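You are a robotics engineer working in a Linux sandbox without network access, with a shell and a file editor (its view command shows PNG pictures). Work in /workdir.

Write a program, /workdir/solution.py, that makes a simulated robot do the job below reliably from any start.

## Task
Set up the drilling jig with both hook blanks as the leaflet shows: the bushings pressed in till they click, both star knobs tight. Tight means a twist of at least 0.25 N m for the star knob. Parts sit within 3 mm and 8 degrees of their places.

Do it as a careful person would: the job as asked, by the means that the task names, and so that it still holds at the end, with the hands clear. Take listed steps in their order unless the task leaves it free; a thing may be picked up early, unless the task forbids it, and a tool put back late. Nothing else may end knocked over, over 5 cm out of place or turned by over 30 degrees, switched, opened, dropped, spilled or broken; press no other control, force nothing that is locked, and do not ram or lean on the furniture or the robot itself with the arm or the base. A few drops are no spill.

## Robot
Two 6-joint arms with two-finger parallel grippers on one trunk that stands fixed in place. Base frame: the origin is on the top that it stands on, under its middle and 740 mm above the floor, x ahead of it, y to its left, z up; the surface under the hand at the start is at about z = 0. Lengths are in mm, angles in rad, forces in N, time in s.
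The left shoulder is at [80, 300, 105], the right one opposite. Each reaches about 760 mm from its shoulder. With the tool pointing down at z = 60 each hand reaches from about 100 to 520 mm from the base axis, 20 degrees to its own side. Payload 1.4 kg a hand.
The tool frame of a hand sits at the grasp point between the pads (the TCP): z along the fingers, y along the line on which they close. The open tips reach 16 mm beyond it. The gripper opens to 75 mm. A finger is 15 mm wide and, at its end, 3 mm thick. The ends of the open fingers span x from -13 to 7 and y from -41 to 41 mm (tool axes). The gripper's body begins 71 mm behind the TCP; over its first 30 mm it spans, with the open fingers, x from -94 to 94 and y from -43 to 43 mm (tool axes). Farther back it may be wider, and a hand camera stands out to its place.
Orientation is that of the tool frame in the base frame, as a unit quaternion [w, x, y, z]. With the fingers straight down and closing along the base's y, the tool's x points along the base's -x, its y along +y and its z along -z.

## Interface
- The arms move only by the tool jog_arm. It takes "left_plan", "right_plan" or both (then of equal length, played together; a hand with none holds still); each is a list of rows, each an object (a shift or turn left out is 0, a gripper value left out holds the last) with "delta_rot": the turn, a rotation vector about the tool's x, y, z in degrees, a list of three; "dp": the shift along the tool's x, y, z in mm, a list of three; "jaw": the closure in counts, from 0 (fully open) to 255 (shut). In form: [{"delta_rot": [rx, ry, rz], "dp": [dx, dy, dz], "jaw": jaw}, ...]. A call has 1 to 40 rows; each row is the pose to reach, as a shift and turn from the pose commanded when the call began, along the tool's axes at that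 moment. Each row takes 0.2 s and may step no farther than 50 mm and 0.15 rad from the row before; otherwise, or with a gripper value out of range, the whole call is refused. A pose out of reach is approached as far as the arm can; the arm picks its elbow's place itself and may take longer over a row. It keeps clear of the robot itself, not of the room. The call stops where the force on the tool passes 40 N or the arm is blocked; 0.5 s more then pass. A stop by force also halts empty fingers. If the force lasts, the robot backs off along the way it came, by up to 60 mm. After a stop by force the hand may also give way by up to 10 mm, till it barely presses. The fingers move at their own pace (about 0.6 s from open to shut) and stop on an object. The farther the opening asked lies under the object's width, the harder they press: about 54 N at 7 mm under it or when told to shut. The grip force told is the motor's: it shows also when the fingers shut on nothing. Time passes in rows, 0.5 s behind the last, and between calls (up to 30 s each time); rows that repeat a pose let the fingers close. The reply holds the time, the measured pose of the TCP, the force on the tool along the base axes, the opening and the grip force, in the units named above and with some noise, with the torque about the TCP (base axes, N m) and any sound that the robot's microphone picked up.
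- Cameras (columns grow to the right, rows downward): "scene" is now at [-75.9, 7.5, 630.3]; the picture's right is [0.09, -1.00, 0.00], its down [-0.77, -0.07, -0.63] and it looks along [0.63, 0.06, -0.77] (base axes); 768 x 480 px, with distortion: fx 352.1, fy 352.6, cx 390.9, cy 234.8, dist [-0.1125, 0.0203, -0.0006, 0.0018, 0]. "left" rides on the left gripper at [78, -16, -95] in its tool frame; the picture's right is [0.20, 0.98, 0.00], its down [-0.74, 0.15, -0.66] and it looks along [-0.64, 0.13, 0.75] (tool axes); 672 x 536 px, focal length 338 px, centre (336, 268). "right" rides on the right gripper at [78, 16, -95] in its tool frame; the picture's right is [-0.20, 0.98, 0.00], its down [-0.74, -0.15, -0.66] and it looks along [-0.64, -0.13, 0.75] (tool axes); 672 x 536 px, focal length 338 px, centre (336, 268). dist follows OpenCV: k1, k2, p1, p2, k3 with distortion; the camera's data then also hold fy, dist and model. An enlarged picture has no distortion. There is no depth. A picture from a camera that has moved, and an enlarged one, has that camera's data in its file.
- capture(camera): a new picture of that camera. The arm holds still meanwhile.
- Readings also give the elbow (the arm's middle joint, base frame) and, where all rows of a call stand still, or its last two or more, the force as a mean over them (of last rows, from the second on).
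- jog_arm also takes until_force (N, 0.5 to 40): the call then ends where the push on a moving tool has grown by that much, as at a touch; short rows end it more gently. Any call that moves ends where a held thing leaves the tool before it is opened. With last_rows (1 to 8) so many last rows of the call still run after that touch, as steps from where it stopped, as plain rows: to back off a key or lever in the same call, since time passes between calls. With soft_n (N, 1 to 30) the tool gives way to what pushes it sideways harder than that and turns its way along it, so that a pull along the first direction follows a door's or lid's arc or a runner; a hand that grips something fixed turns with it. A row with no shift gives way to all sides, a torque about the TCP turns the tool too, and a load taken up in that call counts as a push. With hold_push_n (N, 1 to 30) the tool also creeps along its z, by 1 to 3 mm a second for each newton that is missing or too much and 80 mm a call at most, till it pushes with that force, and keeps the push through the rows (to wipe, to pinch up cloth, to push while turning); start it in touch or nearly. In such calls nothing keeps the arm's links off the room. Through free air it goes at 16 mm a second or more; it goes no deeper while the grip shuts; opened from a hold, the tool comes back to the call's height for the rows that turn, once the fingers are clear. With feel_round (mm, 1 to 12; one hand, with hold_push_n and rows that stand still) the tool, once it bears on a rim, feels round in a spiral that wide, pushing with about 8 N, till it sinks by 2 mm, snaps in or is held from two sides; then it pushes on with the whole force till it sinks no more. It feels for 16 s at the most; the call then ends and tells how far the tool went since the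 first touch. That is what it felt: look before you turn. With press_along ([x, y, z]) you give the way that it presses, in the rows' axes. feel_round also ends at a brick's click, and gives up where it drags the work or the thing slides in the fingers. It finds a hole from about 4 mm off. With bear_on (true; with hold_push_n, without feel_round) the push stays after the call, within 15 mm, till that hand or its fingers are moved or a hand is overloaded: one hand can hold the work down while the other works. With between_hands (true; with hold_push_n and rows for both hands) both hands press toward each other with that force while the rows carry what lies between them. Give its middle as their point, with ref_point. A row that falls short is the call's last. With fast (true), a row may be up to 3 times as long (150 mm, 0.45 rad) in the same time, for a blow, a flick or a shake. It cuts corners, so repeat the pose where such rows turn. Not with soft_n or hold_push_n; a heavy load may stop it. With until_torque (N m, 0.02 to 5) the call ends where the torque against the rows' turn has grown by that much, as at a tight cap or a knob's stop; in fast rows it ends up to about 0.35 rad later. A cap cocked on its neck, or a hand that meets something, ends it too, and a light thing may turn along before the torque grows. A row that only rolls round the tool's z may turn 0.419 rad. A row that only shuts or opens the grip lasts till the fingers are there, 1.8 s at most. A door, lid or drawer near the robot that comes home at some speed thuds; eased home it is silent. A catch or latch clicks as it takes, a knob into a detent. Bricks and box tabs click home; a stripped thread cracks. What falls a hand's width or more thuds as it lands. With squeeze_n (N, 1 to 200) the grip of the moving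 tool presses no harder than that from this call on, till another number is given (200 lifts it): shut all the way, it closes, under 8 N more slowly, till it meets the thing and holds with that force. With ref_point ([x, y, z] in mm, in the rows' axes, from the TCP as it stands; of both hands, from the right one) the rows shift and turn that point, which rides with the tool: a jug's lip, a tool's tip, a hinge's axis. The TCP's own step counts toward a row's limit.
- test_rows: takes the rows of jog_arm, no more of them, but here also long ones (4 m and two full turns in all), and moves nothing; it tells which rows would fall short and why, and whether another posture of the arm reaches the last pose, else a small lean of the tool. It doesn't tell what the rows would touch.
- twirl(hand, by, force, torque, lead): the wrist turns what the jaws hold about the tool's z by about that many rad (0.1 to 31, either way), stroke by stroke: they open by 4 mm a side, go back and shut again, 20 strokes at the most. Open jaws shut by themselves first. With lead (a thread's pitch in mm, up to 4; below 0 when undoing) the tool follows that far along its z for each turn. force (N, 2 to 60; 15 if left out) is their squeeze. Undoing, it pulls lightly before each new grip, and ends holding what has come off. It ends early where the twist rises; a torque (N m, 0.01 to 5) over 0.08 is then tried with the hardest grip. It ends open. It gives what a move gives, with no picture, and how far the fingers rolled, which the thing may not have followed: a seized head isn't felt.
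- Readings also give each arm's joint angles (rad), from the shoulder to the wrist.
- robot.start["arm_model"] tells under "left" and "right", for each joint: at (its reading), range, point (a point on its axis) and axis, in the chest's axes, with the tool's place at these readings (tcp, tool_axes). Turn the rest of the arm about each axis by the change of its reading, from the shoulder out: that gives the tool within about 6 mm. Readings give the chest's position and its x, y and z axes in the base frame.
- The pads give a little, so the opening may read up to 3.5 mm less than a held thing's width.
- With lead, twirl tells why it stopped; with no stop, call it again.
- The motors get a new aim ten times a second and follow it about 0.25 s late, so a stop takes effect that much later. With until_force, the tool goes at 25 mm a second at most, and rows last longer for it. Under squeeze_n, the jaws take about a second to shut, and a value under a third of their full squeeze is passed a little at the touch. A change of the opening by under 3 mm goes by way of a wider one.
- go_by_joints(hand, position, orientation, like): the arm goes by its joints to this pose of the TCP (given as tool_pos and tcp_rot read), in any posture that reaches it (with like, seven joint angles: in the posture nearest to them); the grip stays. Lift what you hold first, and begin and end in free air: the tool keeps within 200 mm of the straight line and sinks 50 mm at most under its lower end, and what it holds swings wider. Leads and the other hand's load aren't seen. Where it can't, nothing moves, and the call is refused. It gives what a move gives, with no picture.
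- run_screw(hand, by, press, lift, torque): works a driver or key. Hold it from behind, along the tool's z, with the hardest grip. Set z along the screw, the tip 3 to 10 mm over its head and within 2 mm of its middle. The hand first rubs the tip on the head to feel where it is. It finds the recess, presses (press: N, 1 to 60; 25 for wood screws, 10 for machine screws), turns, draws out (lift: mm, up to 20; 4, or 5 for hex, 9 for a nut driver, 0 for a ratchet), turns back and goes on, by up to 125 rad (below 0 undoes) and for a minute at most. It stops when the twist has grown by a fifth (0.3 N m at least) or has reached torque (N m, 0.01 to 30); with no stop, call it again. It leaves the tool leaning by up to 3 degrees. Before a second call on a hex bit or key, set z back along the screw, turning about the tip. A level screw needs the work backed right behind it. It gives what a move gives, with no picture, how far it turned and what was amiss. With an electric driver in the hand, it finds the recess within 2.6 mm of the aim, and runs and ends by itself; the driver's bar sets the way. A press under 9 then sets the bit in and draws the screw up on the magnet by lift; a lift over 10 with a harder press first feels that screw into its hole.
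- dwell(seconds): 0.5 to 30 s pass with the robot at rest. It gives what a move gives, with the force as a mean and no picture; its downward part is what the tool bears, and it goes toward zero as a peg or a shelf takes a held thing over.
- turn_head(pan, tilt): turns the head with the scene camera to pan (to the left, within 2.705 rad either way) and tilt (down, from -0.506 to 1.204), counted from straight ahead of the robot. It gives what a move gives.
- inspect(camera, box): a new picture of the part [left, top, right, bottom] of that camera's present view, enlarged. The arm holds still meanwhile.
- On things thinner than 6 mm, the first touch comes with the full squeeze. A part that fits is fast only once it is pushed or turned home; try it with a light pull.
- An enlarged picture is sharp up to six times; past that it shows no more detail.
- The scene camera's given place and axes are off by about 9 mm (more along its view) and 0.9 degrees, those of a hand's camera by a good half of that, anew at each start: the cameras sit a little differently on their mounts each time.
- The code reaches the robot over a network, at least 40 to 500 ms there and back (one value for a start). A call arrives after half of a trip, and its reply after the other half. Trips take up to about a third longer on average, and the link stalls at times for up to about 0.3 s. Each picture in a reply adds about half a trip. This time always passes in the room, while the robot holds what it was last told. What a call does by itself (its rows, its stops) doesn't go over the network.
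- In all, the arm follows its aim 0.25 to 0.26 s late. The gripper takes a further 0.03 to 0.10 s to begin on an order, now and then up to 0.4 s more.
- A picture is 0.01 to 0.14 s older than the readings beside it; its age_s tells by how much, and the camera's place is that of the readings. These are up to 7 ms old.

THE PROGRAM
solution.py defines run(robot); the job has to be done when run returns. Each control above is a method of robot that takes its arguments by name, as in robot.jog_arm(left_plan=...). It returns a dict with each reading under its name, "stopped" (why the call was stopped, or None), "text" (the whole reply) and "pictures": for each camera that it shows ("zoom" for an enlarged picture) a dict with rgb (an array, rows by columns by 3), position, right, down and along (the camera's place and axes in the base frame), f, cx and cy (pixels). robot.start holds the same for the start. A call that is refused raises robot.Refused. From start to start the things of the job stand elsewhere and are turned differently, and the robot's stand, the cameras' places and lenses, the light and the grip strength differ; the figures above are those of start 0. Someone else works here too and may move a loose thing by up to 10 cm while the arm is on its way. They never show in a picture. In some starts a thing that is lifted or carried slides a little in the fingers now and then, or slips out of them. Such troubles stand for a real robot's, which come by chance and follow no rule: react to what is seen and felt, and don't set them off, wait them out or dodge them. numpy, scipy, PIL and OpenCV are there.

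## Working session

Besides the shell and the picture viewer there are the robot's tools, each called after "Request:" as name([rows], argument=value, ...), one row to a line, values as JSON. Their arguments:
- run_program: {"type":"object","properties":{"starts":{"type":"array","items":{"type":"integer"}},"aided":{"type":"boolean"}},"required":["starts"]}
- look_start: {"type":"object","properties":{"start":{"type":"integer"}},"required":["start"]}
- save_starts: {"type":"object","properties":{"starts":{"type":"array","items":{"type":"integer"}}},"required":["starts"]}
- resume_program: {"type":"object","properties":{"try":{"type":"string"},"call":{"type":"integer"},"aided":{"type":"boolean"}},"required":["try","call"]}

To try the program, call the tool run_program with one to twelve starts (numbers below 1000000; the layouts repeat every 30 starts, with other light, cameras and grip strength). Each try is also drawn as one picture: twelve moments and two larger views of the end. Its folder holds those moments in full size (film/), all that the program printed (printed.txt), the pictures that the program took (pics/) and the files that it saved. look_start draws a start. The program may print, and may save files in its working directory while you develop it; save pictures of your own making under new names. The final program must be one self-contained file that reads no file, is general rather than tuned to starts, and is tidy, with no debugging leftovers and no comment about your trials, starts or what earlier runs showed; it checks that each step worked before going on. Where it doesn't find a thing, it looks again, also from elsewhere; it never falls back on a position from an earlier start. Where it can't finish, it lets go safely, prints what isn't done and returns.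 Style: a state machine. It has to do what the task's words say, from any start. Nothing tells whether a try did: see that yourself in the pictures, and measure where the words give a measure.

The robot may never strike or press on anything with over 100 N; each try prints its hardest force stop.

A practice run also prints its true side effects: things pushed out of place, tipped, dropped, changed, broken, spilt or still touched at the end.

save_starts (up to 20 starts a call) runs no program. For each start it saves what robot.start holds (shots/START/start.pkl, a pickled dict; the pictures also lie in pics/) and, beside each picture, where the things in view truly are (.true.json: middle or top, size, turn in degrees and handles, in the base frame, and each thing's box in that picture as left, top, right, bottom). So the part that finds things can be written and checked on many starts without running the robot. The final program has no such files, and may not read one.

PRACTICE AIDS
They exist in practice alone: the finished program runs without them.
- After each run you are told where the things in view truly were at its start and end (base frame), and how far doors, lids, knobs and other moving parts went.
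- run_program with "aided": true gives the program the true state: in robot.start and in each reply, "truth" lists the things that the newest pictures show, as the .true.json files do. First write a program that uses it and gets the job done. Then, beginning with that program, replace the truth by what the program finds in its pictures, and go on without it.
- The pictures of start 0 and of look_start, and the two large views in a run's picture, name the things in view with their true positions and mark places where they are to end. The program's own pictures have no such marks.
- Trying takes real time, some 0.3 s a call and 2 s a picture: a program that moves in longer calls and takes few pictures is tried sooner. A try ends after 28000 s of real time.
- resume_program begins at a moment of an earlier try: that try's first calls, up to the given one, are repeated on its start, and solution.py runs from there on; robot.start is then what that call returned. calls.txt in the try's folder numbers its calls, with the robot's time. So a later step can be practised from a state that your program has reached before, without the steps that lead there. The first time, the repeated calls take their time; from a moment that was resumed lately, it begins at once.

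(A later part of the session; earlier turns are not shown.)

```bash
cd /workdir; cat src/f_arm.py src/g_plan.py
```

```text
# ---------------------------------------------------------------------------
# The arms: their kinematics, the errors of their readings, and their moves
# ---------------------------------------------------------------------------

LOWER = np.array([-2.583, -1.536, 0.5, -1.536, 0.035, -2.059])
UPPER = np.array([3.019, 2.059, 3.054, 1.536, 3.107, 2.059])
PARKED = np.array([0, -0.35, 1.9, 0, 90 * DEG, 0])
UPPER_ARM, FOREARM, FOREARM_RISE, KNUCKLE = 264.0, 245.0, 60.0, 74.0
WRIST_TO_TOOL = shift(-44, 0, -166.3) @ turn(Y, 180 * DEG)
FOREARM_POINTS = lattice((100, -40, -10), (285, 40, 95), 60)
KNUCKLE_POINTS = lattice((-40, -40, -105), (40, 40, 0), 55)
ROW_SHIFT, ROW_TURN = 44.0, 0.132

# Margins (sideways, below) for the fingertips, the fingers and all that is bulkier.
TIGHT = ((2, 0.8), (4, 2.5), (8, 5))
EASY = ((6, 0.8), (10, 5), (20, 14))
WIDE = ((14, 14), (14, 14), (20, 16))


def links(side, q):
    """The frames of the upper arm, forearm, knuckle and tool, from the arm's pedestal."""
    q = np.moveaxis(q, -1, 0)
    shoulder = turn(Z, -side * q[0]) @ shift(20) @ turn(Y, q[1])
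    elbow = shoulder @ shift(z=UPPER_ARM) @ turn(Y, q[2] - 90 * DEG)
    knuckle = elbow @ shift(FOREARM, 0, FOREARM_RISE) @ turn(Y, q[3] - 90 * DEG)
    wrist = knuckle @ shift(z=-KNUCKLE) @ turn(X, side * (q[4] - 90 * DEG)) @ turn(Z, side * q[5])
    return shoulder, elbow, knuckle, wrist @ WRIST_TO_TOOL


def joints_for(side, tool):
    """The inverse of links; a pose that is too far gives an elbow beyond its limit."""
    wrist = tool @ inv(WRIST_TO_TOOL)
    x, y, z = np.moveaxis(wrist[..., :3, 3], -1, 0)
    swing = np.arctan2(y, x)
    M = turn(Z, -swing) @ wrist
    pitch, spin = np.arctan2(M[..., 0, 2], M[..., 2, 2]), np.arctan2(M[..., 1, 0], M[..., 1, 1])
    roll = -np.arcsin(np.clip(M[..., 1, 2], -1, 1))
    out, up = np.hypot(x, y) - 20 + KNUCKLE * np.sin(pitch), z + KNUCKLE * np.cos(pitch)
    fore = math.hypot(FOREARM, FOREARM_RISE)
    bend = np.arccos(np.clip((out ** 2 + up ** 2 - UPPER_ARM ** 2 - fore ** 2) / (2 * UPPER_ARM * fore), -1, 1))
    lift = np.arctan2(out, up) - np.arctan2(fore * np.sin(bend), UPPER_ARM + fore * np.cos(bend))
    elbow = bend + math.atan2(FOREARM_RISE, FOREARM)
    return np.stack([-side * swing, lift, elbow, pitch + math.pi - lift - elbow, 90 * DEG + side * roll, side * spin], -1)


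def slack(q):
    """How far the tightest joint is from its limit."""
    return np.minimum(q - LOWER, UPPER - q).min(-1)


class Link:
    """Calls the robot and keeps its latest readings."""

    def __init__(self, robot):
        self.robot, self.readings, self.clicks = robot, dict(robot.start), 0

    def call(self, control, **arguments):
        try:
            reply = getattr(self.robot, control)(**arguments)
        except self.robot.Refused as refusal:
            raise Trouble(f'{control} was refused: {refusal}') from refusal
        self.readings.update(reply)
        self.clicks += any(sound in str(reply.get('heard')) for sound in ('snap', 'click'))
        return reply

    def capture(self, camera):
        return self.call('capture', camera=camera)['pictures'][camera]

    def enlarge(self, camera, box):
        return self.call('inspect', camera=camera, box=[int(edge) for edge in box])['pictures']['zoom']


class Kinematics:
    """Where an arm's tool truly is, learnt from what its camera sees.

    The errors are a shift and a tilt of the pedestal and an offset of each joint.
    """

    DOUBT = np.r_[15, 15, 12, np.array([1.2, 1.2, 1.2, 0.5, 0.5, 2.8, 2.8, 2.8]) * DEG]
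    SCATTER = np.repeat([0.7, 0.2 * DEG], 3)

    def __init__(self, side, site):
        self.side, self.site = side, site
        self.errors, self.covariance = np.zeros(11), np.diag(self.DOUBT ** 2)
        self.sightings = []

    def frames(self, q, errors=None):
        errors = self.errors if errors is None else errors
        return [self._pedestal(errors) @ T for T in links(self.side, q + errors[5:])]

    def joints(self, tool):
        return joints_for(self.side, inv(self._pedestal(self.errors)) @ tool) - self.errors[5:]

    def doubt(self, q):
        """The standard error of the tool's pose, in mm and degrees."""
        rates = self._rates(q[None], self.frames(q[None])[-1])[1][0]
        return np.sqrt(np.diag(rates @ self.covariance @ rates.T) + 2 * self.SCATTER ** 2) / np.repeat([1, DEG], 3)

    def learn(self, q, tool, information):
        weight = information @ inv(np.eye(6) + np.diag(self.SCATTER ** 2) @ information)
        self.sightings = [s for s in self.sightings if np.abs(s[0] - q).max() > 0.08] + [(q, tool, weight)]
        joints, tools, weights = map(np.array, zip(*self.sightings))
        for attempt in range(5):
            misses, rates = self._rates(joints, tools)
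            outlying = np.einsum('ni,nij,nj->n', misses, weights, misses) / 20 if attempt > 1 else np.zeros(len(joints))
            trusted = weights / (1 + outlying)[:, None, None]
            self.covariance = inv(np.einsum('nia,nij,njb->ab', rates, trusted, rates) + np.diag(self.DOUBT ** -2))
            slope = np.einsum('nia,nij,nj->a', rates, trusted, misses) + self.errors / self.DOUBT ** 2
            self.errors = self.errors - self.covariance @ slope

    def _pedestal(self, errors):
        return self.site @ pose(errors[:3], rot_matrix((*errors[3:5], 0)))

    def _rates(self, joints, tools):
        def misses(errors):
            T = self.frames(joints, errors)[-1]
            return np.hstack([T[:, :3, 3] - tools[:, :3, 3], rot_vector(T @ inv(tools))])

        now = misses(self.errors)
        return now, np.stack([(misses(self.errors + 1e-5 * step) - now) / 1e-5 for step in np.eye(11)], -1)


class Arm:
    def __init__(self, link, name, side):
        self.link, self.name, self.side = link, name, side
        self.stand = shift(60, 300 * side, 105)
        self.model = Kinematics(side, self.stand)
        right, along = np.array([0.2028 * side, 0.9792, 0]), np.array([-0.643, 0.1332 * side, 0.7542])
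        axes = Rotation.from_matrix(np.stack([right, np.cross(along, right), along], 1)).as_matrix()
        self.mount = pose((78, -16 * side, -95), axes)
        self.trim = np.eye(4)       # what the latest picture adds to the model, near where it was taken
        self.held, self.hold = None, None

    # State

    @property
    def reading(self):
        rotation = Rotation.from_quat(np.roll(self.link.readings[f'{self.name}_tcp_rot'], -1)).as_matrix()
        return inv(self.stand) @ pose(self.link.readings[f'{self.name}_tool_pos'], rotation)

    @property
    def joints(self):
        return joints_for(self.side, self.reading)

    @property
    def tool(self):
        return self.model.frames(self.joints)[-1] @ self.trim

    @property
    def width(self):
        return self.link.readings[f'{self.name}_gripper_width']

    @property
    def twist(self):
        return abs(self.link.readings[f'{self.name}_torque'][Z])

    def solve(self, tool):
        return self.model.joints(tool @ inv(self.trim))

    def sighted(self, tool, information):
        self.model.learn(self.joints, tool, information)
        self.trim = inv(self.model.frames(self.joints)[-1]) @ tool

    def hand_bodies(self):
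        fingers = {f'finger {s}': (FINGERS[s, s == self.side], self.tool @ shift(y=s * self.width / 2)) for s in BOTH}
        return {**fingers, 'finger root': (PALM, self.tool)}

    def limb_bodies(self):
        return {f'{self.name} limb {k}': body for k, body in enumerate(zip(LIMBS, self.model.frames(self.joints)))}

    def room(self, terrain, q, opening, margins, load=None):
        """By how much the arm clears the terrain in each of these postures."""
        _, elbow, knuckle, tool = self.model.frames(q)
        tool = tool @ self.trim
        groups = [*zip([tool] * 3, hand_points(self.side, opening), margins),
                  (elbow, FOREARM_POINTS, margins[2]), (knuckle, KNUCKLE_POINTS, margins[2])]
        if load is not None:
            groups.append((tool, load, margins[0]))
        return np.min([terrain.room(apply(T, points), *margin) for T, points, margin in groups], 0)

    # Moves

    def jog(self, postures, jaw=None, may_touch=False, **guards):
        """Run through the postures, one row each. Tells whether the call was stopped."""
        while len(postures):
            steps = inv(self.reading) @ links(self.side, np.asarray(postures[:40]))[-1]
            count = np.argmax(np.r_[gap(steps, np.eye(4))[1] > 2.9, True])
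            rows = [{'dp': T[:3, 3].tolist(), 'delta_rot': (rot_vector(T) / DEG).tolist()} for T in steps[:count]]
            if jaw is not None:
                rows[0]['jaw'] = round(255 * (1 - jaw / FULL_OPENING))
            reply = self.link.call('jog_arm', **{f'{self.name}_plan': rows}, **guards)
            if self.held:
                self.held.pose = self.tool @ self.hold
            if 'out of reach' in reply['text']:
                raise Trouble(f'the {self.name} arm fell short')
            if reply['stopped']:
                if not may_touch:
                    raise Trouble(f'the {self.name} arm was stopped: {reply["stopped"]}')
                return True
            postures = postures[count:]
        return False

    def glide(self, *goals, pace=30.0, **options):
        """Move the tool in straight lines, by at most so many mm a row."""
        tools = [self.tool]
        for goal in goals:
            distance, angle = gap(tools[-1], goal)
            tools.extend(between(tools[-1], goal, max(1, math.ceil(max(distance / pace, angle / 0.1)))))
        postures = self.solve(np.array(tools[1:]))
        if slack(postures).min() < 0.012:
            raise Trouble(f'the {self.name} arm cannot reach there')
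        return self.jog(postures, **options)

    def settle(self, goal, within=0.4):
        """Make up for what friction has kept the arm short of its goal."""
        distance, angle = gap(self.tool, goal)
        if distance > within or angle > within * DEG:
            self.glide(goal)

    def press(self, force, postures):
        """Bear straight down while running through the postures."""
        self.jog(postures, may_touch=True, hold_push_n=force, press_along=(-self.tool[2, :3]).tolist())

    def wipe(self, centre, first, last, rounds):
        """Bear down lightly while circling round a pose, on a radius that grows from the first to the last."""
        offsets = np.linspace(first, last, 6 * rounds)[:, None] * np.tile(circle(1, count=6), (rounds, 1))
        self.press(1.5, self.solve(np.array([*(shift(*offset) @ centre for offset in offsets), centre])))

    def set_jaw(self, opening, **options):
        self.jog([self.joints], jaw=opening, **options)

    def above(self, tool, rise):
        postures = self.postures_above(tool, rise)
        if not len(postures):
            raise Trouble(f'the {self.name} arm cannot reach there')
        return postures[0]

    def postures_above(self, tool, rise):
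        """Reachable postures that much higher than the pose, the least changed first."""
        inward = (self.model.site[:3, 3] - tool[:3, 3]) * (1, 1, 0)
        inward /= norm(inward)
        changes = sorted(((lean, pull) for lean in (0, 8, 16, 24, 34, 46, -12, -24) for pull in (0, 30, 80, -40)),
                         key=lambda change: abs(change[0]) / 10 + abs(change[1]) / 20)
        q = self.solve(np.array([about(tool[:3, 3], np.cross(UP, inward) * lean * DEG, inward * pull + UP * rise) @ tool
                                 for lean, pull in changes]))
        return q[slack(q) > 0.06]

    def travel(self, goal, terrain, jaw=None):
        """Go to a posture, over whatever lies on the way."""
        opening = max(self.width, jaw or 0)
        load = apply(self.hold, self.held.kind.bulk) if self.held else None

        def room(a, b, margins):
            return self.room(terrain, np.linspace(a, b, 2 + int(np.abs(a - b).max() / 0.015)), opening, margins, load)

        def ways_up(q):
            tool, ways = self.model.frames(q)[-1] @ self.trim, [q]
            floor = min(room(q, q, TIGHT)[0], 0) - 0.5
            for height in (110, 135, 165, 200, 250, 300):
                if height > tool[2, 3] + 10:
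                    ways += [via for via in self.postures_above(tool, height - tool[2, 3])[:6] if room(q, via, TIGHT).min() > floor][:2]
            return ways

        start = self.joints
        ends = ways_up(goal)
        routes = [(start, up, down, goal) for up in ways_up(start) for down in ends]
        for route in sorted(routes, key=lambda way: np.sum(np.abs(np.diff(way, axis=0)).max(1) ** 0.9)):
            if room(route[1], route[2], WIDE).min() > 0:
                return self.follow(route[1:], jaw=jaw)
        raise Trouble(f'the {self.name} arm finds no clear way')

    def follow(self, route, **options):
        """Move the joints evenly from each posture of the route to the next."""
        postures = [self.joints]
        for q in route:
            tools = links(self.side, np.linspace(postures[-1], q, 21))[-1]
            distance, angle = gap(tools[:-1], tools[1:])
            count = math.ceil(20 * max(distance.max() / ROW_SHIFT, angle.max() / ROW_TURN) - 0.01)
            postures.extend(np.linspace(postures[-1], q, count + 1)[1:])
        if np.abs(route[-1] - postures[0]).max() > 0.3:
            self.trim = np.eye(4)
        self.jog(postures[1:] or postures, **options)


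# ---------------------------------------------------------------------------
# Planning: which arm takes a part by which grip, and where it is put down on
# the way if no single grip brings it to its seat
# ---------------------------------------------------------------------------

@dataclass
class Transfer:
    arm: Arm
    grip: Grip
    pick: np.ndarray    # poses of the tool
    put: np.ndarray
    final: bool
    cost: float


class Planner:
    RELAY_COST = 12.0

    def __init__(self, world, arms, part, seat):
        self.arms, self.part, self.kind = arms, part, part.kind
        self.terrain = world.terrain(without=part)
        self.tools = np.array([grip.tool for grip in self.kind.grips])
        self.costs = np.array([grip.cost for grip in self.kind.grips])
        self.openings = np.array([grip.opening for grip in self.kind.grips])
        fit = np.array([grip.pinch.seats and -grip.tool[2, 2] > math.cos(31 * DEG) for grip in self.kind.grips])
        costs, self.puts = self.holds(shift(z=seat.let_go) @ world.seat_pose(seat), seat.entry + 6 - seat.let_go)
        self.onward = np.where(fit, costs, math.inf)
        self.final = np.isfinite(self.onward)
        self.has_relays = False

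    def holds(self, T, rise=None):
        """For each arm and grip: what it costs to hold the part at T and a little higher, and the tool's pose."""
        rise = rise or self.kind.clearance(T)
        tools = (T @ self.kind.twins)[:, None] @ self.tools
        steep, askew = -tools[..., 2, 2], np.abs(tools[..., 2, 1])
        upright = np.where((steep > 0.6) & (askew < 0.55), self.costs + 9 * (1 - steep) + 12 * askew ** 2, math.inf)
        costs = np.array([upright] * len(self.arms))
        for arm, cost in zip(self.arms, costs):
            for opening in np.unique(self.openings):
                live = np.isfinite(cost) & (self.openings == opening)
                cost[live] += self.strain(arm, tools[live], rise, opening)
        twin, grips = costs.argmin(1), np.arange(len(self.tools))
        return costs.min(1), tools[twin, grips]

    def strain(self, arm, tools, rise, opening):
        q = arm.solve(tools)
        free = np.minimum(slack(q), slack(arm.solve(shift(z=rise) @ tools)))
        cost = np.where(free > 0.07, 3 * np.maximum(1 - free / 0.3, 0) ** 2 + 0.05 * np.abs(q[:, 5]), math.inf)
        for margins, penalty in ((TIGHT, math.inf), (EASY, 2.0)):
            live = np.isfinite(cost)
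            cost[live] += np.where(arm.room(self.terrain, q[live], opening, margins) < 0, penalty, 0)
        return cost

    def resting_places(self):
        """Poses on free, level ground in which the part would stay."""
        upright = self.part.pose[2, 2] > 0.3
        for x, y in lattice((-220, -330), (80, 330), 55):
            for number, rest in enumerate(self.kind.rests[:1] if upright else self.kind.rests):
                for yaw in [0] if self.kind.round and number == 0 else range(0, 360, 30):
                    T = shift(x, y) @ turn(Z, yaw * DEG) @ rest
                    under = apply(T, self.kind.bulk * 1.2)
                    ground = self.terrain.height(under).min()
                    if ground < BOARD_TOP + 1 and self.terrain.height(under, 14).max() < ground + 1:
                        yield shift(z=ground - self.kind.lowest(T)) @ T

    def add_relays(self):
        """Work back from the seat, through the resting places, to the cost of going on with each grip."""
        self.has_relays = True
        holds = [self.holds(T) for T in self.resting_places()]
        if not holds:
            return
        picks, tools = map(np.array, zip(*holds))
        # A part that is let go a little askew still falls into its resting pose.
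        index = np.arange(len(self.tools)).reshape(-1, len(LEANS))
        near = np.array([np.roll(index, steps, 1).ravel() for steps in (0, 1, -1, 2, -2)])
        options = picks[:, :, near] + np.array([0, 2, 2, 4, 4])[:, None]
        puts, leaned = options.min(2), near[options.argmin(2), np.arange(len(self.tools))]
        for _ in range(3):
            totals = puts + (picks + self.onward).min((1, 2))[:, None, None] + self.RELAY_COST
            for arm, grip in np.argwhere(totals.min(0) < self.onward):
                place = totals[:, arm, grip].argmin()
                self.onward[arm, grip], self.final[arm, grip] = totals[place, arm, grip], False
                self.puts[arm, grip] = tools[place, arm, leaned[place, arm, grip]]

    def transfer(self, earlier=None):
        """The best next transfer, keeping to an earlier choice where that costs little more."""
        while True:
            costs, picks = self.holds(self.part.pose)
            costs = costs + self.onward
            if earlier:
                same = np.array([arm is earlier.arm for arm in self.arms])[:, None]
                costs = costs + np.where(same, np.minimum(2 * gap(picks, earlier.pick)[1], 1), 2)
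            if costs.min() < self.RELAY_COST + 2 or self.has_relays:
                break
            self.add_relays()
        best = np.unravel_index(costs.argmin(), costs.shape)
        if not np.isfinite(costs[best]):
            raise Trouble(f'no grip takes the {self.kind.name} any further')
        return Transfer(self.arms[best[0]], self.kind.grips[best[1]], picks[best], self.puts[best],
                        bool(self.final[best]), costs[best])

    def way_out(self, transfer):
        """The transfer, changed so that it ends with the held part put down on free ground nearby."""
        arm, kind = transfer.arm, self.kind
        tools = np.array([T @ kind.twins @ inv(arm.hold) for T in self.resting_places()]).reshape(-1, 4, 4)
        tools = tools[tools[:, 2, 2] < -0.5]
        distance, angle = gap(tools, arm.tool)
        costs = self.strain(arm, shift(z=2) @ tools, 30, transfer.grip.opening) + distance / 100 + angle
        if not np.isfinite(costs).any():
            raise Trouble(f'there is no room to put the {kind.name} down')
        return Transfer(arm, transfer.grip, transfer.pick, tools[costs.argmin()], False, costs.min())


STROKE_STEP = 7.5 * DEG
KNOB_OPENING = 54.0


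def plan_stroke(arms, terrain, knob):
    """The arm and the grips, in the knob's frame, of the longest clockwise stroke. Earlier arms are preferred."""
    yaws = turn(Z, -np.arange(96) * STROKE_STEP)
    best, merit = None, 3
    for rank, arm in enumerate(arms):
        for grip in (grip for grip in KNOB.grips if grip.cost == 0 and -grip.tool[2, 2] > 0.9):
            q = arm.solve(knob @ yaws @ grip.tool)
            free = (slack(q) > 0.08) & (arm.room(terrain, q, KNOB_OPENING, EASY) > 0)
            for start, end in np.flatnonzero(np.diff(np.r_[0, free, 0])).reshape(-1, 2):
                worth = end - start - 8 * rank - 30 * abs(grip.tool[2, 0])
                if worth > merit:
                    best, merit = (arm, (yaws @ grip.tool)[start:end]), worth
    if not best:
        raise Trouble('no arm can turn the knob')
    return best
```

```bash
cd /workdir; cat src/h_find.py src/i_sight.py
```

```text
# ---------------------------------------------------------------------------
# Finding things whose place is not yet known
# ---------------------------------------------------------------------------

LARGE_SURFACES = [MATERIALS.index(name) for name in ('table', 'board', 'base')]
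SCREENS = [MATERIALS.index(name) for name in ('unknown', 'robot', 'finger', 'paper')]


def find_board(view):
    """The rough pose of the board, from its green top."""
    redness = cv2.blur(tones(view.rgb)[..., 1], (3, 3))
    green = cv2.morphologyEx((redness < np.median(redness) - 0.11).astype(np.uint8), cv2.MORPH_OPEN, np.ones((3, 3)))
    outlines = cv2.findContours(green, cv2.RETR_EXTERNAL, cv2.CHAIN_APPROX_SIMPLE)[0]
    if not outlines:
        raise Trouble('the build board is not in view')
    points = view.on_plane(max(outlines, key=cv2.contourArea)[:, 0], BOARD_TOP)
    middle, _, angle = cv2.minAreaRect(points[:, :2].astype(np.float32))
    return shift(*middle) @ turn(Z, ((angle + 45) % 90 - 45) * DEG)


def find_leaflet(view, bodies):
    """The pose of the leaflet, which stands somewhere behind the board."""
    guesses = [shift(167, y) for y in range(-160, 161, 40)]
    fits = [align([view], {**bodies, 'leaflet': (LEAFLET, T)}, ['leaflet'], T[:3, 3], (8, 16, 0.1, 0.1, 0.1, 3))
            for T in guesses]
    fit, guess = max(zip(fits, guesses), key=lambda pair: pair[0].support)
    if fit.support < 0.6:
        raise Trouble('the leaflet is not in view')
    return fit.move @ guess


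def evened_tones(view, material):
    """The tones of a view, less its colour cast and the slow changes of light across it."""
    tone = tones(view.rgb)
    v, u = np.nonzero(np.isin(material[::6, ::6], LARGE_SURFACES))
    if len(u) < 200:
        return tone
    excess = tone[6 * v, 6 * u] - COLOURS[material[6 * v, 6 * u], :3]
    tone, excess = tone - np.median(excess, 0), excess - np.median(excess, 0)

    def powers(u, v):
        u, v = np.broadcast_arrays(2 * u / view.width - 1, 2 * v / view.height - 1)
        return np.stack([u * 0 + 1, u, v, u * u, u * v, v * v], -1).astype(np.float32)

    terms, light = powers(6 * u, 6 * v), np.zeros((6, 3))
    for _ in range(4):
        weight = 1 / (1 + np.sum(((excess - terms @ light) / (0.12, 0.05, 0.05)) ** 2, 1, keepdims=True)) ** 2
        light = np.linalg.solve(terms.T @ (weight * terms) + 10 * np.eye(6), terms.T @ (weight * excess))
    return tone - powers(np.arange(view.width), np.arange(view.height)[:, None]) @ light.astype(np.float32)


@dataclass
class Find:
    pose: np.ndarray
    score: float


class Finder:
    """Finds the loose parts of one kind that a view shows in front of the given bodies."""

    def __init__(self, view, kind, bodies, terrain):
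        self.view, self.kind, self.bodies, self.terrain = view, kind, bodies, terrain
        drawing = Drawing(view, bodies)
        material = drawing.materials[drawing.face]
        tone = evened_tones(view, material)
        play = np.ones((2 * round(2 * view.f * np.median(drawing.nearness)) + 3,) * 2, np.uint8)
        rivals = 0.3 * np.max([likeness(tone, MATERIALS.index(other.material)) for other in KINDS if other is not kind], 0)
        for number in np.setdiff1d(material, SCREENS):
            near = cv2.dilate((material == number).astype(np.uint8), play) > 0
            rivals[near] = np.maximum(rivals[near], likeness(tone[near], number))
        self.open = cv2.dilate(np.isin(material, SCREENS).astype(np.uint8), play) == 0
        # From -1 to 1 for each pixel: whether it suits the part rather than anything else that may be there.
        odds = (likeness(tone, MATERIALS.index(kind.material)) + 0.02) / (rivals + 0.02)
        self.clues = (np.clip(np.log(odds), -1, 1) * self.open).astype(np.float32)

    def finds(self, near=None, within=math.inf):
        """All the parts in view, or within reach of a point, the surest first."""
        blobs = cv2.morphologyEx((self.clues > 0.4).astype(np.uint8), cv2.MORPH_OPEN, np.ones((3, 3)))
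        _, labels, stats, middles = cv2.connectedComponentsWithStats(blobs)
        finds = []
        for k in 1 + np.argsort(-stats[1:, cv2.CC_STAT_AREA])[:8]:
            place = self.ground(middles[k])
            area = stats[k, cv2.CC_STAT_AREA] * (self.view.project(place)[1] / self.view.f) ** 2
            fresh = all(norm(find.pose[:3, 3] - place) > 0.8 * self.kind.radius for find in finds)
            if fresh and area > 0.12 * self.kind.area and (near is None or norm(place - near) < within):
                finds.append(max((self.fitted(T, labels == k) for T in self.guesses(place)), key=lambda find: find.score))
        return sorted(finds, key=lambda find: -find.score)

    def ground(self, uv):
        """The middle of a part that lies on the terrain behind a pixel."""
        levels = np.arange(70.0, -1, -1)
        points = np.array([self.view.on_plane(uv, z + self.kind.size[Z] / 2) for z in levels])
        return points[np.argmax((levels <= self.terrain.height(points, -6) + 0.5) | (levels == 0))]

    def guesses(self, place, count=4):
        """The few unlike poses near a place whose silhouettes cover the most clues."""
        view, kind = self.view, self.kind
        middle, depth = view.project(place)
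        reach = 1.25 * kind.radius * view.f / depth
        scale, half = min(30 / reach, 1.0), round(min(30, reach))
        warp = np.column_stack([np.eye(2) * scale, 2 * half - middle * scale])
        patch = cv2.warpAffine(cv2.blur(self.clues, (int(1 / scale) | 1,) * 2), warp, (4 * half, 4 * half))
        ranked = []
        for attitude, odds in kind.attitudes:
            T = shift(*view.on_plane(middle, place[Z] - kind.size[Z] / 2 - kind.lowest(attitude))) @ attitude
            silhouette = np.zeros((2 * half, 2 * half), np.float32)
            for mark in kind.marks:
                uv = (view.project(apply(T, mark))[0] - middle) * scale + half
                cv2.fillConvexPoly(silhouette, cv2.convexHull((16 * uv).astype(np.int32)), 1, shift=4)
            _, covered, _, spot = cv2.minMaxLoc(cv2.matchTemplate(patch, silhouette, cv2.TM_CCORR))
            T[:3, 3] = view.on_plane(middle + (np.array(spot) - half) / scale, T[2, 3])
            ranked.append((covered * odds, T))
        ranked = [T for _, T in sorted(ranked, key=lambda pair: -pair[0])]
        guesses = [next(T for T in ranked if T[2, 2] > 0.999)]
        for T in ranked:
            if len(guesses) < count and all(gap(kind.nearest_twin(other, T), T)[1] > 35 * DEG for other in guesses):
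                guesses.append(T)
        return guesses

    def fitted(self, T, blob):
        """The pose near T in which the part's edges meet the picture's, and how well it covers its blob."""
        kind = self.kind
        sigma = (3, 3, 2, 0.05, 1.5, 2) if kind.long else (2, 2, 2, 10, 10, 7)
        fit = align([self.view], {**self.bodies, 'part': (kind.shape, T)}, ['part'], T[:3, 3], sigma, T[:3, :3])
        T = fit.move @ T
        drawing = Drawing(self.view, {'part': (kind.shape, T)})
        drawn = (drawing.materials == MATERIALS.index(kind.material))[drawing.face] & self.open
        agreement = np.sum(self.clues[drawn] + 1) / 2 / max(np.sum(drawn | blob), 1)
        return Find(self.rested(T), fit.support * agreement * (1 if T[2, 2] > 0.9 else 0.9))

    def rested(self, T):
        """Level a pose that is nearly level, and slide it along its line of sight till it rests on the terrain."""
        for axis in [Z] if self.kind.round else [Y, Z]:
            tilt = turn_onto(T[:3, axis], UP * np.sign(T[2, axis]))
            if norm(tilt) < (10 if self.kind.round else 2 if self.kind.long else 5) * DEG:
                T = about(T[:3, 3], tilt) @ T
        sight = T[:3, 3] - self.view.pose[:3, 3]
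        moves = np.arange(-15, 15, 0.25)[:, None] * sight / sight[2]
        room = self.terrain.room(apply(T, self.kind.shape.points[::3]) + moves[:, None], -2, 0)
        return shift(*moves[np.argmin(np.abs(room))]) @ T


# ---------------------------------------------------------------------------
# Looking
# ---------------------------------------------------------------------------

SCENE_SIZE = (768, 480)
SURE = 0.42     # the least score or support with which a thing counts as seen


class Sight:
    """Takes pictures and keeps the world and the arms' models true to them."""

    def __init__(self, link, world, arms):
        self.link, self.world, self.arms = link, world, arms
        self.wide = {}      # the latest whole view of each camera

    def bodies(self, arm=None, without=None):
        """All that an arm's camera, or else the scene camera, may show."""
        robot = {name: body for other in self.arms if other is not arm for name, body in other.limb_bodies().items()}
        if arm and arm.held:
            arm.held.pose = arm.tool @ arm.hold
        return {**self.world.bodies(without), **robot, **(arm.hand_bodies() if arm else {})}

    def closer(self, camera, point, radius):
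        """An enlarged picture of what lies within the radius of a point."""
        view = self.wide[camera]
        middle, depth = view.project(point)
        size = np.array([view.width, view.height])
        half = size / 2 * np.clip(2 * radius * view.f / depth / view.height, 1 / 6, 1)
        middle = np.clip(middle, half, size - half)
        return View(self.link.enlarge(camera, (*(middle - half), *(middle + half))), view.pose)

    # The scene camera; the arms must be parked

    def locate_board(self, pan, tilt):
        """Fix the scene camera, the robot and the leaflet in the frame of the board."""
        self.link.call('turn_head', pan=pan, tilt=tilt)
        picture = self.link.enlarge('scene', (0, 0, *SCENE_SIZE))
        axes = Rotation.from_matrix(np.stack([picture['right'], picture['down'], picture['along']], 1))
        given = pose(picture['position'], axes.as_matrix())
        view = self.wide['scene'] = View(picture, given)
        view.pose = inv(find_board(view)) @ given
        fit = align([view], World().bodies(), ['board', 'fittings', 'base'], (0, 0, 0), (10, 10, 10, 1, 1, 1.5), riders=['table'])
        if fit.support < 0.5:
            raise Trouble('the build board is not in view')
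        view.pose = inv(fit.move) @ view.pose
        facing = turn(Z, heading(view.pose @ inv(given)))
        robot = pose((view.pose[:3, 3] - apply(facing, given[:3, 3])) * (1, 1, 0)) @ facing
        self.world.add('post', POST, robot)
        for arm in self.arms:
            arm.model.site = robot @ arm.stand
            self.world.add(f'{arm.name} pedestal', PEDESTAL, arm.model.site)
        self.world.add('leaflet', LEAFLET, find_leaflet(view, self.bodies(without=self.world.things.get('leaflet'))))

    def survey(self):
        """Find the loose parts anew. A part that was seen before and is hidden now is kept."""
        world = self.world
        ahead = apply(world.things['post'].pose, (310, 0, 0))[X]
        views = [self.closer('scene', np.array([ahead, y, BOARD_TOP]), 215) for y in (320, 0, -320)]
        earlier = world.loose()
        for part in earlier:
            world.remove(part)
        for kind in KINDS:
            self.take_stock(views, kind)
        for part in earlier:
            self.admit(part.kind, part.pose)

    def take_stock(self, views, kind, arm=None):
        """Add the missing parts of a kind that the views show."""
        if len(self.world.loose(kind)) < self.world.wanted(kind):
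            bodies, terrain = self.bodies(arm), self.world.terrain()
            finds = [find for view in views for find in Finder(view, kind, bodies, terrain).finds()]
            for find in sorted(finds, key=lambda find: -find.score):
                if find.score > SURE:
                    self.admit(kind, find.pose)

    def admit(self, kind, T):
        known = self.world.loose(kind)
        if len(known) < self.world.wanted(kind) and all(gap(part.pose, T)[0] > kind.size[Y] for part in known):
            self.world.add_part(kind, T)

    # The cameras on the hands

    def capture(self, arm):
        self.wide[arm.name] = View(self.link.capture(arm.name), arm.tool @ arm.mount)
        return self.wide[arm.name]

    def close_up(self, arm, thing, margin=12):
        self.wide[arm.name].pose = arm.tool @ arm.mount
        return self.closer(arm.name, thing.pose[:3, 3], thing.kind.radius + margin)

    def locate_fingers(self, arm):
        """Find out how the camera sits on its hand."""
        view, bodies = self.capture(arm), arm.hand_bodies()
        fit = align([view], bodies, ['finger 1', 'finger -1'], view.pose[:3, 3], (5, 5, 5, 0.3, 0.3, 0.3), riders=bodies)
        if fit.support < 0.5:
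            raise Trouble(f'the {arm.name} camera does not show its fingers')
        arm.mount = inv(fit.move @ arm.tool) @ view.pose

    def register(self, arm, view, doubt):
        """The fit of the board and the jig in a view from the hand, if it can be trusted."""
        fit = align([view], self.bodies(arm), self.world.landmarks(), arm.tool[:3, 3], doubt,
                    riders=self.world.bodies(without=arm.held))
        return fit if fit.support > (0.6 if doubt[0] > 4 else SURE) and fit.count > 80 else None

    def look(self, arm):
        """A picture from the hand, with the hand located by the board and the jig in it."""
        view = self.capture(arm)
        fit = self.register(arm, view, np.clip(arm.model.doubt(arm.joints), 0, (12, 12, 10, 3.5, 3.5, 3.5)))
        if fit:
            arm.sighted(inv(fit.move) @ arm.tool, fit.information)
            view.pose = arm.tool @ arm.mount
        return view

    def locate(self, arm, part):
        """Find a loose part from the hand that hovers near it; it may have been moved."""
        def find(view, within):
            finder = Finder(view, part.kind, self.bodies(arm, without=part), self.world.terrain(without=part))
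            finds = [find for find in finder.finds(part.pose[:3, 3], within) if find.score > 0.7 * SURE]
            part.pose = finds[0].pose if finds else part.pose
            return bool(finds)

        view = self.look(arm)
        if part.kind.long:
            seen = self.refit(arm, view, part, (3, 3, 0.3, 0.1, 0.2, 1.5), part.pose[:3, :3])
        else:
            seen = find(view, 140) and find(self.close_up(arm, part, 20), part.kind.radius + 8)
        if not seen:
            self.world.remove(part)
            raise Trouble(f'the {part.kind.name} is not where it was seen')

    def refit(self, arm, view, thing, sigma, axes=np.eye(3), riders=()):
        """Move a thing to where the view shows it, if it does."""
        fit = align([view], self.bodies(arm), [thing.name], thing.pose[:3, 3], sigma, axes, [rider.name for rider in riders])
        if fit.support > SURE:
            for moved in (thing, *riders):
                moved.pose = fit.move @ moved.pose
            if thing is arm.held:
                arm.hold = inv(arm.tool) @ thing.pose
        return fit.support > SURE

    def check_hold(self, arm):
        """Find out how the part lies in the fingers."""
        view = self.close_up(arm, arm.held)
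        if not any(self.refit(arm, view, arm.held, sigma, arm.tool[:3, :3])
                   for sigma in ((2, 0.6, 1.5, 2, 3, 1.5), (6, 1, 5, 4, 12, 3))):
            raise Trouble(f'the {arm.held.kind.name} is not seen in the fingers')

    def borne_pose(self, arm):
        """Where the held part is while it bears on something, so that the arm yields unseen by its readings."""
        view = self.capture(arm)
        fit = self.register(arm, view, (2.5, 2.5, 1.5, 0.6, 0.6, 0.6))
        self.refit(arm, view, arm.held, (0.7, 0.3, 0.7, 1, 2, 0.5), arm.tool[:3, :3])
        return (inv(fit.move) if fit else np.eye(4)) @ arm.held.pose
```

```bash
cd /workdir; cat src/j_job.py
```

```text
# ---------------------------------------------------------------------------
# The job
# ---------------------------------------------------------------------------

State = enum.Enum('State', 'ORIENT SURVEY CHOOSE SEARCH APPROACH GRASP CARRY SET_DOWN INSERT CHECK '
                           'PRESS RUN_DOWN TIGHTEN RECOVER GIVE_UP FINISH END')

PATIENCE = 14       # how often a state may come up within one step of the leaflet
HEAD_POSES = ((0.0, 0.86), (0.2, 0.8), (-0.2, 0.8), (0.0, 0.95))
WIPES = ((0.5, 2.0, 2), (2.0, 3.5, 3), (3.5, 5.0, 3))
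CLICK_FORCE = 26.0
TIGHT_TWIST = 0.6   # as read, which leaves room for the joints' friction in the reading


def withdrawn(tool, rise):
    """The tool raised between its own pads, so that they slide past what they flank."""
    way = UP - tool[:3, 1] * tool[2, 1]
    return pose(way * rise / way[2]) @ tool


def vantage(arm, bearing, radius, height, spin):
    """A posture with the fingers down, given from the arm's pedestal."""
    foot = pose(arm.model.site[:3, 3] * (1, 1, 0))
    return arm.above(foot @ turn(Z, bearing) @ shift(radius, 0, height) @ turn(Z, spin) @ turn(Y, 180 * DEG), 0)


class Job:
    def __init__(self, robot):
        self.link, self.world = Link(robot), World()
        self.arms = [Arm(self.link, 'left', 1), Arm(self.link, 'right', -1)]
        self.sight = Sight(self.link, self.world, self.arms)
        self.seat = self.part = self.planner = self.transfer = self.arm = None
        self.oriented = False
        self.visits = Counter()

    def run(self, state=State.ORIENT):
        while state is not State.END:
            self.visits[state] += 1
            if self.visits[state] > PATIENCE:
                state = State.GIVE_UP
            try:
                state = getattr(self, state.name.lower())()
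            except Trouble as trouble:
                print(f'{state.name.lower()}: {trouble}')
                state = State.RECOVER

    # States

    def orient(self):
        """Find the board and the leaflet, and learn the errors of each arm."""
        for arm in self.arms:
            arm.follow([PARKED], jaw=FULL_OPENING)
        self.sight.locate_board(*HEAD_POSES[(self.visits[State.ORIENT] - 1) % len(HEAD_POSES)])
        for arm in self.arms:
            outward = self.world.things['base'].pose[:3, 3] - arm.model.site[:3, 3]
            for spin in (40 * DEG, -40 * DEG):
                arm.travel(vantage(arm, math.atan2(outward[Y], outward[X]), 240, 150, spin * arm.side), self.world.terrain())
                if not arm.model.sightings:
                    self.sight.locate_fingers(arm)
                self.sight.look(arm)
            if not arm.model.sightings:
                raise Trouble(f'the {arm.name} camera does not show the board')
            self.park(arm)
        self.oriented = True
        return State.SURVEY

    def survey(self):
        """Look over the whole table for the loose parts."""
        self.use(None)
        self.sight.survey()
        return State.CHOOSE

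    def choose(self):
        """Take the next seat of the leaflet, and a loose part and a grip for it."""
        self.seat = next((seat for seat in self.world.seats if not seat.done), None)
        if not self.seat:
            return State.TIGHTEN
        if self.seat.part:
            return State.RUN_DOWN if self.seat.kind is KNOB else State.PRESS
        parts = self.world.loose(self.seat.kind)
        if not parts:
            return State.SEARCH
        if self.part not in parts:
            self.part = max(parts, key=lambda part: part.pose[Y, 3])
        self.planner = Planner(self.world, self.arms, self.part, self.seat)
        self.transfer = self.planner.transfer()
        return State.APPROACH

    def search(self):
        """Look with the hands' cameras where the scene camera cannot see."""
        kind = self.seat.kind
        for radius, spins, bearings in ((190, (75, -75), (-35, 35)), (330, (0,), (-70, -35, 0, 35, 70))):
            for arm in self.arms[::-1]:
                self.use(arm)
                for bearing, spin in itertools.product(bearings, spins):
                    arm.travel(vantage(arm, bearing * DEG, radius, 190, spin * DEG), self.world.terrain())
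                    self.sight.take_stock([self.sight.look(arm)], kind, arm)
                    if self.world.loose(kind):
                        return State.CHOOSE
        print(f'No {kind.name} is to be seen.')
        return State.SURVEY if self.visits[State.SEARCH] < 3 else State.GIVE_UP

    def approach(self):
        """Hover over the part and locate it closely; the best grip may then be another."""
        part, earlier = self.part, self.transfer
        arm = self.use(earlier.arm)
        arm.travel(arm.above(earlier.pick, part.kind.clearance(part.pose) + 35), self.world.terrain(), earlier.grip.opening)
        self.sight.locate(arm, part)
        self.transfer = self.planner.transfer(earlier)
        distance, angle = gap(self.transfer.pick, earlier.pick)
        same = self.transfer.arm is arm and self.transfer.grip.pinch is earlier.grip.pinch
        return State.GRASP if same and distance < 20 and angle < 25 * DEG else State.APPROACH

    def grasp(self):
        """Go down to the part, shut the fingers on it and lift it."""
        arm, part, grip = self.arm, self.part, self.transfer.grip
        rise, on_part = part.kind.clearance(part.pose), inv(part.pose) @ self.transfer.pick
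        arm.glide(withdrawn(self.transfer.pick, rise))
        slant = 0.2 if part.kind.long or np.abs(part.pose[Z, :3]).max() > 0.9999 else 2
        if not self.sight.refit(arm, self.sight.close_up(arm, part), part, (2, 2, 0.3 + slant / 3, slant, slant, 2)):
            return State.APPROACH
        pick = part.pose @ on_part
        arm.settle(withdrawn(pick, rise), 3)
        if arm.glide(pick, pace=8, may_touch=True, until_force=14) and gap(arm.tool, pick)[0] > 4:
            raise Trouble(f'the fingers met something on their way to the {part.kind.name}')
        arm.settle(pick, 1.5)
        arm.set_jaw(0)
        if not self.grips_part():
            raise Trouble(f'the fingers shut to {arm.width:.1f} mm on the {part.kind.name}')
        arm.held, arm.hold = part, inv(arm.tool) @ part.pose
        arm.glide(withdrawn(arm.tool, rise), pace=12)
        self.sight.check_hold(arm)
        return State.CARRY

    def carry(self):
        """Bring the part over its seat, or over the place where it is to be put down."""
        arm, final = self.arm, self.transfer.final
        goal = self.over_seat(self.seat.entry + 6) if final else shift(z=15) @ self.transfer.put
        arm.travel(arm.above(goal, 8), self.world.terrain(without=self.part))
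        arm.glide(goal, pace=10)
        return State.INSERT if final else State.SET_DOWN

    def set_down(self):
        """Put the part on the ground, to be taken up with another grip."""
        arm, part = self.arm, self.part
        self.sight.look(arm)
        self.sight.check_hold(arm)
        drop = self.planner.terrain.room(apply(part.pose, part.kind.shape.vertices), 0, 0)
        arm.glide(shift(z=-drop) @ arm.tool, pace=5, may_touch=True, until_force=8)
        self.let_go()
        return State.CHOOSE

    def insert(self):
        """Feel the part into the mouth of its seat, and push it down."""
        arm, seat, part = self.arm, self.seat, self.part
        mouth, clicks = self.aim(), self.link.clicks
        centre = shift(z=1.5) @ mouth
        for wipe in WIPES:
            arm.wipe(centre, *wipe)
            sunk = (mouth - arm.tool)[Z, 3]
            if sunk > 3.3:
                arm.press(4, [arm.joints] * (3 + round(max(seat.entry - seat.let_go - sunk, 0) / 3)))
                break
            centre = shift(z=-sunk) @ mouth
        if sunk <= 3.3 or self.misfit(self.sight.borne_pose(arm))[1] > min(seat.entry - 2.2, seat.let_go + 8):
            arm.glide(shift(z=max((mouth - arm.tool)[Z, 3], 0) + 8) @ arm.tool, pace=6)
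            if self.visits[State.INSERT] % 5 == 0:
                raise Trouble(f'the {seat.name} does not go in from this grip')
            return State.INSERT
        if part.kind is BUSHING:
            arm.press(CLICK_FORCE, [arm.joints] * 10)
            seat.fast = self.link.clicks > clicks
        if part.kind is KNOB:
            self.start_thread()
        self.let_go()
        return State.CHECK

    def check(self):
        """See whether the part sits in its seat."""
        arm, seat, part = self.arm, self.seat, self.part
        rest = seat.let_go if part.kind is KNOB else 0
        left_at, goal = part.pose, shift(z=rest) @ part.kind.nearest_twin(self.world.seat_pose(seat), part.pose)
        part.pose = goal
        view = self.sight.look(arm)
        seen = self.sight.refit(arm, view if part.kind.long else self.sight.close_up(arm, part), part, (1.5, 1.5, 2.5, 2, 2, 1))
        aside, above = self.misfit(part.pose)
        if not seat.fast and (not seen or aside > 3 or above > rest + (7 if part.kind is BUSHING else 3)):
            print(f'The {seat.name} is not in its place yet.')
            part.pose = part.pose if seen else left_at
            self.sight.locate(arm, part)
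            return State.CHOOSE
        part.pose = pose((*part.pose[:2, 3], goal[Z, 3])) @ turn(Z, heading(part.pose))
        seat.part = part
        # A bushing that stays flush under the fingertips' push has clicked unheard.
        presses = self.visits[State.PRESS]
        if part.kind is KNOB or part.kind is BUSHING and not seat.fast and not (presses and above < min(presses, 2.5)):
            return State.CHOOSE
        return self.step_done()

    def press(self):
        """Push a bushing home with the shut fingertips."""
        arm, seat, part = self.use(self.transfer.arm), self.seat, self.part
        tool = pose(part.pose[:3, 3] + UP * part.kind.size[Z] / 2, self.transfer.put[:3, :3]) @ shift(-1, 0, -TIP)
        arm.travel(arm.above(tool, 25), self.world.terrain(), 0)
        self.sight.look(arm)
        arm.glide(shift(z=6) @ tool, pace=8)
        arm.settle(shift(z=6) @ tool, 1)
        clicks = self.link.clicks
        arm.press(4, [arm.joints] * 4)
        arm.press(CLICK_FORCE + 5, [arm.joints] * 10)
        arm.glide(shift(z=30) @ arm.tool, pace=10)
        arm.set_jaw(FULL_OPENING / 2)
        seat.part, seat.fast = None, self.link.clicks > clicks
        return State.CHECK

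    def run_down(self):
        """Screw a knob down to just over the bar, which would tip if only one knob bore on it."""
        self.wind(self.seat, 0.9)
        return self.step_done() if self.height_of(self.seat) < 2.2 else State.RUN_DOWN

    def tighten(self):
        """Tighten the knobs in turn, till neither gives any more."""
        knobs = [seat for seat in self.world.seats[::-1] if seat.kind is KNOB]
        self.seat = next((seat for seat in knobs if not seat.fast), None)
        if not self.seat:
            return State.FINISH
        angle, tight = self.wind(self.seat, -2.5)
        if angle > 0.6:
            for seat in knobs:
                seat.fast = False
        self.seat.fast = tight and self.height_of(self.seat) < 2.5
        return State.TIGHTEN

    def recover(self):
        """Get the hand clear, put down what it holds, and look at the table anew."""
        if not self.oriented:
            return State.ORIENT
        arm = self.arm
        if arm and arm.held and self.grips_part():
            buried = -self.planner.terrain.room(apply(self.part.pose, self.part.kind.bulk), 2, 8)
            arm.glide(shift(z=max(buried, 0)) @ arm.tool, pace=8)
            self.transfer = self.planner.way_out(self.transfer)
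            return State.CARRY
        if arm and arm.held:
            self.world.remove(arm.held)
            arm.held = None
        if arm:
            arm.set_jaw(min(max(arm.width + 12, 30), FULL_OPENING), may_touch=True)
            if arm.tool[Z, 3] < 110:
                arm.glide(withdrawn(arm.tool, 25), pace=8, may_touch=True)
        return State.SURVEY

    def give_up(self):
        """Lower what is held till it touches, let go and draw back."""
        arm = self.arm
        with contextlib.suppress(Trouble):
            if arm and arm.held:
                arm.glide(shift(z=-arm.held.kind.lowest(arm.held.pose)) @ arm.tool, pace=5, may_touch=True, until_force=10)
        with contextlib.suppress(Trouble):
            if arm and arm.held:
                self.let_go()
        return State.FINISH

    def finish(self):
        """Take the hands clear and report."""
        with contextlib.suppress(Trouble):
            self.use(None)
        undone = [f'the {seat.name} is not ' + ('in place' if not seat.part else 'tight' if seat.kind is KNOB else 'pressed home')
                  for seat in self.world.seats if not seat.done or seat.kind is KNOB and not seat.fast]
        print(f'Not done: {"; ".join(undone)}.' if undone else 'The jig is set up.')
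        return State.END

    # Parts of the states

    def step_done(self):
        self.seat.done = True
        self.visits.clear()
        return State.CHOOSE

    def park(self, arm):
        if np.abs(arm.joints - PARKED).max() > 0.1:
            arm.travel(PARKED, self.world.terrain(), jaw=FULL_OPENING)

    def use(self, arm):
        """Only one arm works at a time."""
        for other in self.arms:
            if other is not arm:
                self.park(other)
        self.arm = arm
        return arm

    def grips_part(self):
        return -5.5 < self.arm.width - self.transfer.grip.pinch.width < 3

    def let_go(self):
        arm, part = self.arm, self.part
        arm.held = None
        arm.set_jaw(self.transfer.grip.opening)
        arm.glide(withdrawn(arm.tool, part.kind.clearance(part.pose)), pace=10)
        arm.follow([arm.above(arm.tool, 20)])

    def over_seat(self, height):
        """The tool's pose that holds the part so high over its seat."""
        goal = self.part.kind.nearest_twin(self.world.seat_pose(self.seat), self.transfer.put @ self.arm.hold)
        return shift(z=height) @ goal @ inv(self.arm.hold)

    def misfit(self, T):
        """By how much a pose of the part lies, at most, beside and over its seat."""
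        kind = self.part.kind
        miss = apply(T, kind.bulk) - apply(kind.nearest_twin(self.world.seat_pose(self.seat), T), kind.bulk)
        return norm(miss[:, :2], axis=1).max(), miss[:, Z].max()

    def height_of(self, seat):
        return (seat.part.pose - self.world.seat_pose(seat))[Z, 3]

    def locate_jig(self, view):
        """The jig has some play in its cleats, and each part in the jig."""
        world, sideways = self.world, (0.7, 0.7, 0.02, 0.01, 0.01, 0.3)
        self.sight.refit(self.arm, view, world.things['base'], sideways, riders=world.seated())
        if self.seat.host != 'base':
            self.sight.refit(self.arm, view, world.host(self.seat), sideways)

    def aim(self):
        """Steer the part close over its seat; tells the tool's pose that brings it to the mouth."""
        arm, seat = self.arm, self.seat
        for _ in range(3):
            self.locate_jig(self.sight.look(arm))
            self.sight.check_hold(arm)
            goal = self.over_seat(seat.entry + 5)
            distance, angle = gap(goal, arm.tool)
            if distance < 5 and angle * self.part.kind.radius < 3:
                break
            arm.glide(goal, pace=8)
        return self.over_seat(seat.entry)

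    def start_thread(self):
        """Give the held knob its first turn, as far as the wrist allows."""
        arm, knob = self.arm, self.part
        start = knob.pose
        postures = arm.solve(np.array([about(start[:3, 3], -UP * k * STROKE_STEP) @ arm.tool for k in range(1, 13)]))
        postures = postures[np.cumprod(slack(postures) > 0.06) > 0]
        arm.jog(postures, may_touch=True, until_torque=0.35)

    def wind(self, seat, height):
        """Screw a knob down to a height over its seat, or till it is tight. Tells how far it turned, and if it is tight."""
        knob, terrain = seat.part, self.world.terrain(without=seat.part)
        arm, stroke = plan_stroke(sorted(self.arms, key=lambda arm: arm is not self.arm), terrain, knob.pose)
        self.use(arm).travel(arm.above(knob.pose @ stroke[0], 35), self.world.terrain(), KNOB_OPENING)
        self.locate_jig(self.sight.look(arm))
        knob.pose = pose((*self.world.seat_pose(seat)[:2, 3], knob.pose[Z, 3]), knob.pose[:3, :3])
        arm.glide(withdrawn(knob.pose @ stroke[0], 20), knob.pose @ stroke[0], pace=10)
        lead = THREAD_PITCH * STROKE_STEP / (2 * math.pi)
        steps, turned, tight = round((self.height_of(seat) - height) / lead), 0.0, False
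        while steps > 0 and not tight:
            tools = np.array([shift(z=-lead * k) @ knob.pose @ grip for k, grip in enumerate(stroke[:steps + 1])])
            arm.set_jaw(0)
            if not 30 < arm.width < 44:
                raise Trouble(f'the fingers shut to {arm.width:.1f} mm on the {seat.name}')
            if arm.jog(arm.solve(tools[1:]), may_touch=True, until_torque=0.3):
                tight = self.strain_knob(knob)
            done = int(np.argmin(gap(tools, arm.tool)[1]))
            knob.pose = shift(z=-lead * done) @ knob.pose
            steps, turned = steps - max(done, 4), turned + done * STROKE_STEP
            arm.set_jaw(KNOB_OPENING, may_touch=True)
            if steps > 0 and not tight:
                arm.jog(arm.solve(knob.pose @ stroke[done % 2:done + 1:2])[::-1], fast=True)
        arm.glide(withdrawn(arm.tool, 35), pace=12)
        counted = knob.pose
        self.sight.look(arm)
        if not self.sight.refit(arm, self.sight.close_up(arm, knob), knob, (0.3, 0.3, 2, 0.1, 0.1, 25)):
            raise Trouble(f'the {seat.name} is not seen on its stud')
        print(' knob', seat.name, turned, tight, 'counted', counted[2, 3], 'seen', knob.pose[:3, 3])
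        return turned, tight

    def strain_knob(self, knob):
        """Turn on by small steps, reading the twist at rest. Tells whether it has become tight."""
        arm = self.arm
        for _ in range(10):
            if arm.twist > TIGHT_TWIST:
                return True
            posture = arm.solve(about(knob.pose[:3, 3], -UP * 0.03) @ arm.tool)
            if slack(posture) < 0.02:
                break
            arm.jog([posture], may_touch=True)
        return arm.twist > TIGHT_TWIST


def run(robot):
    Job(robot).run()
```

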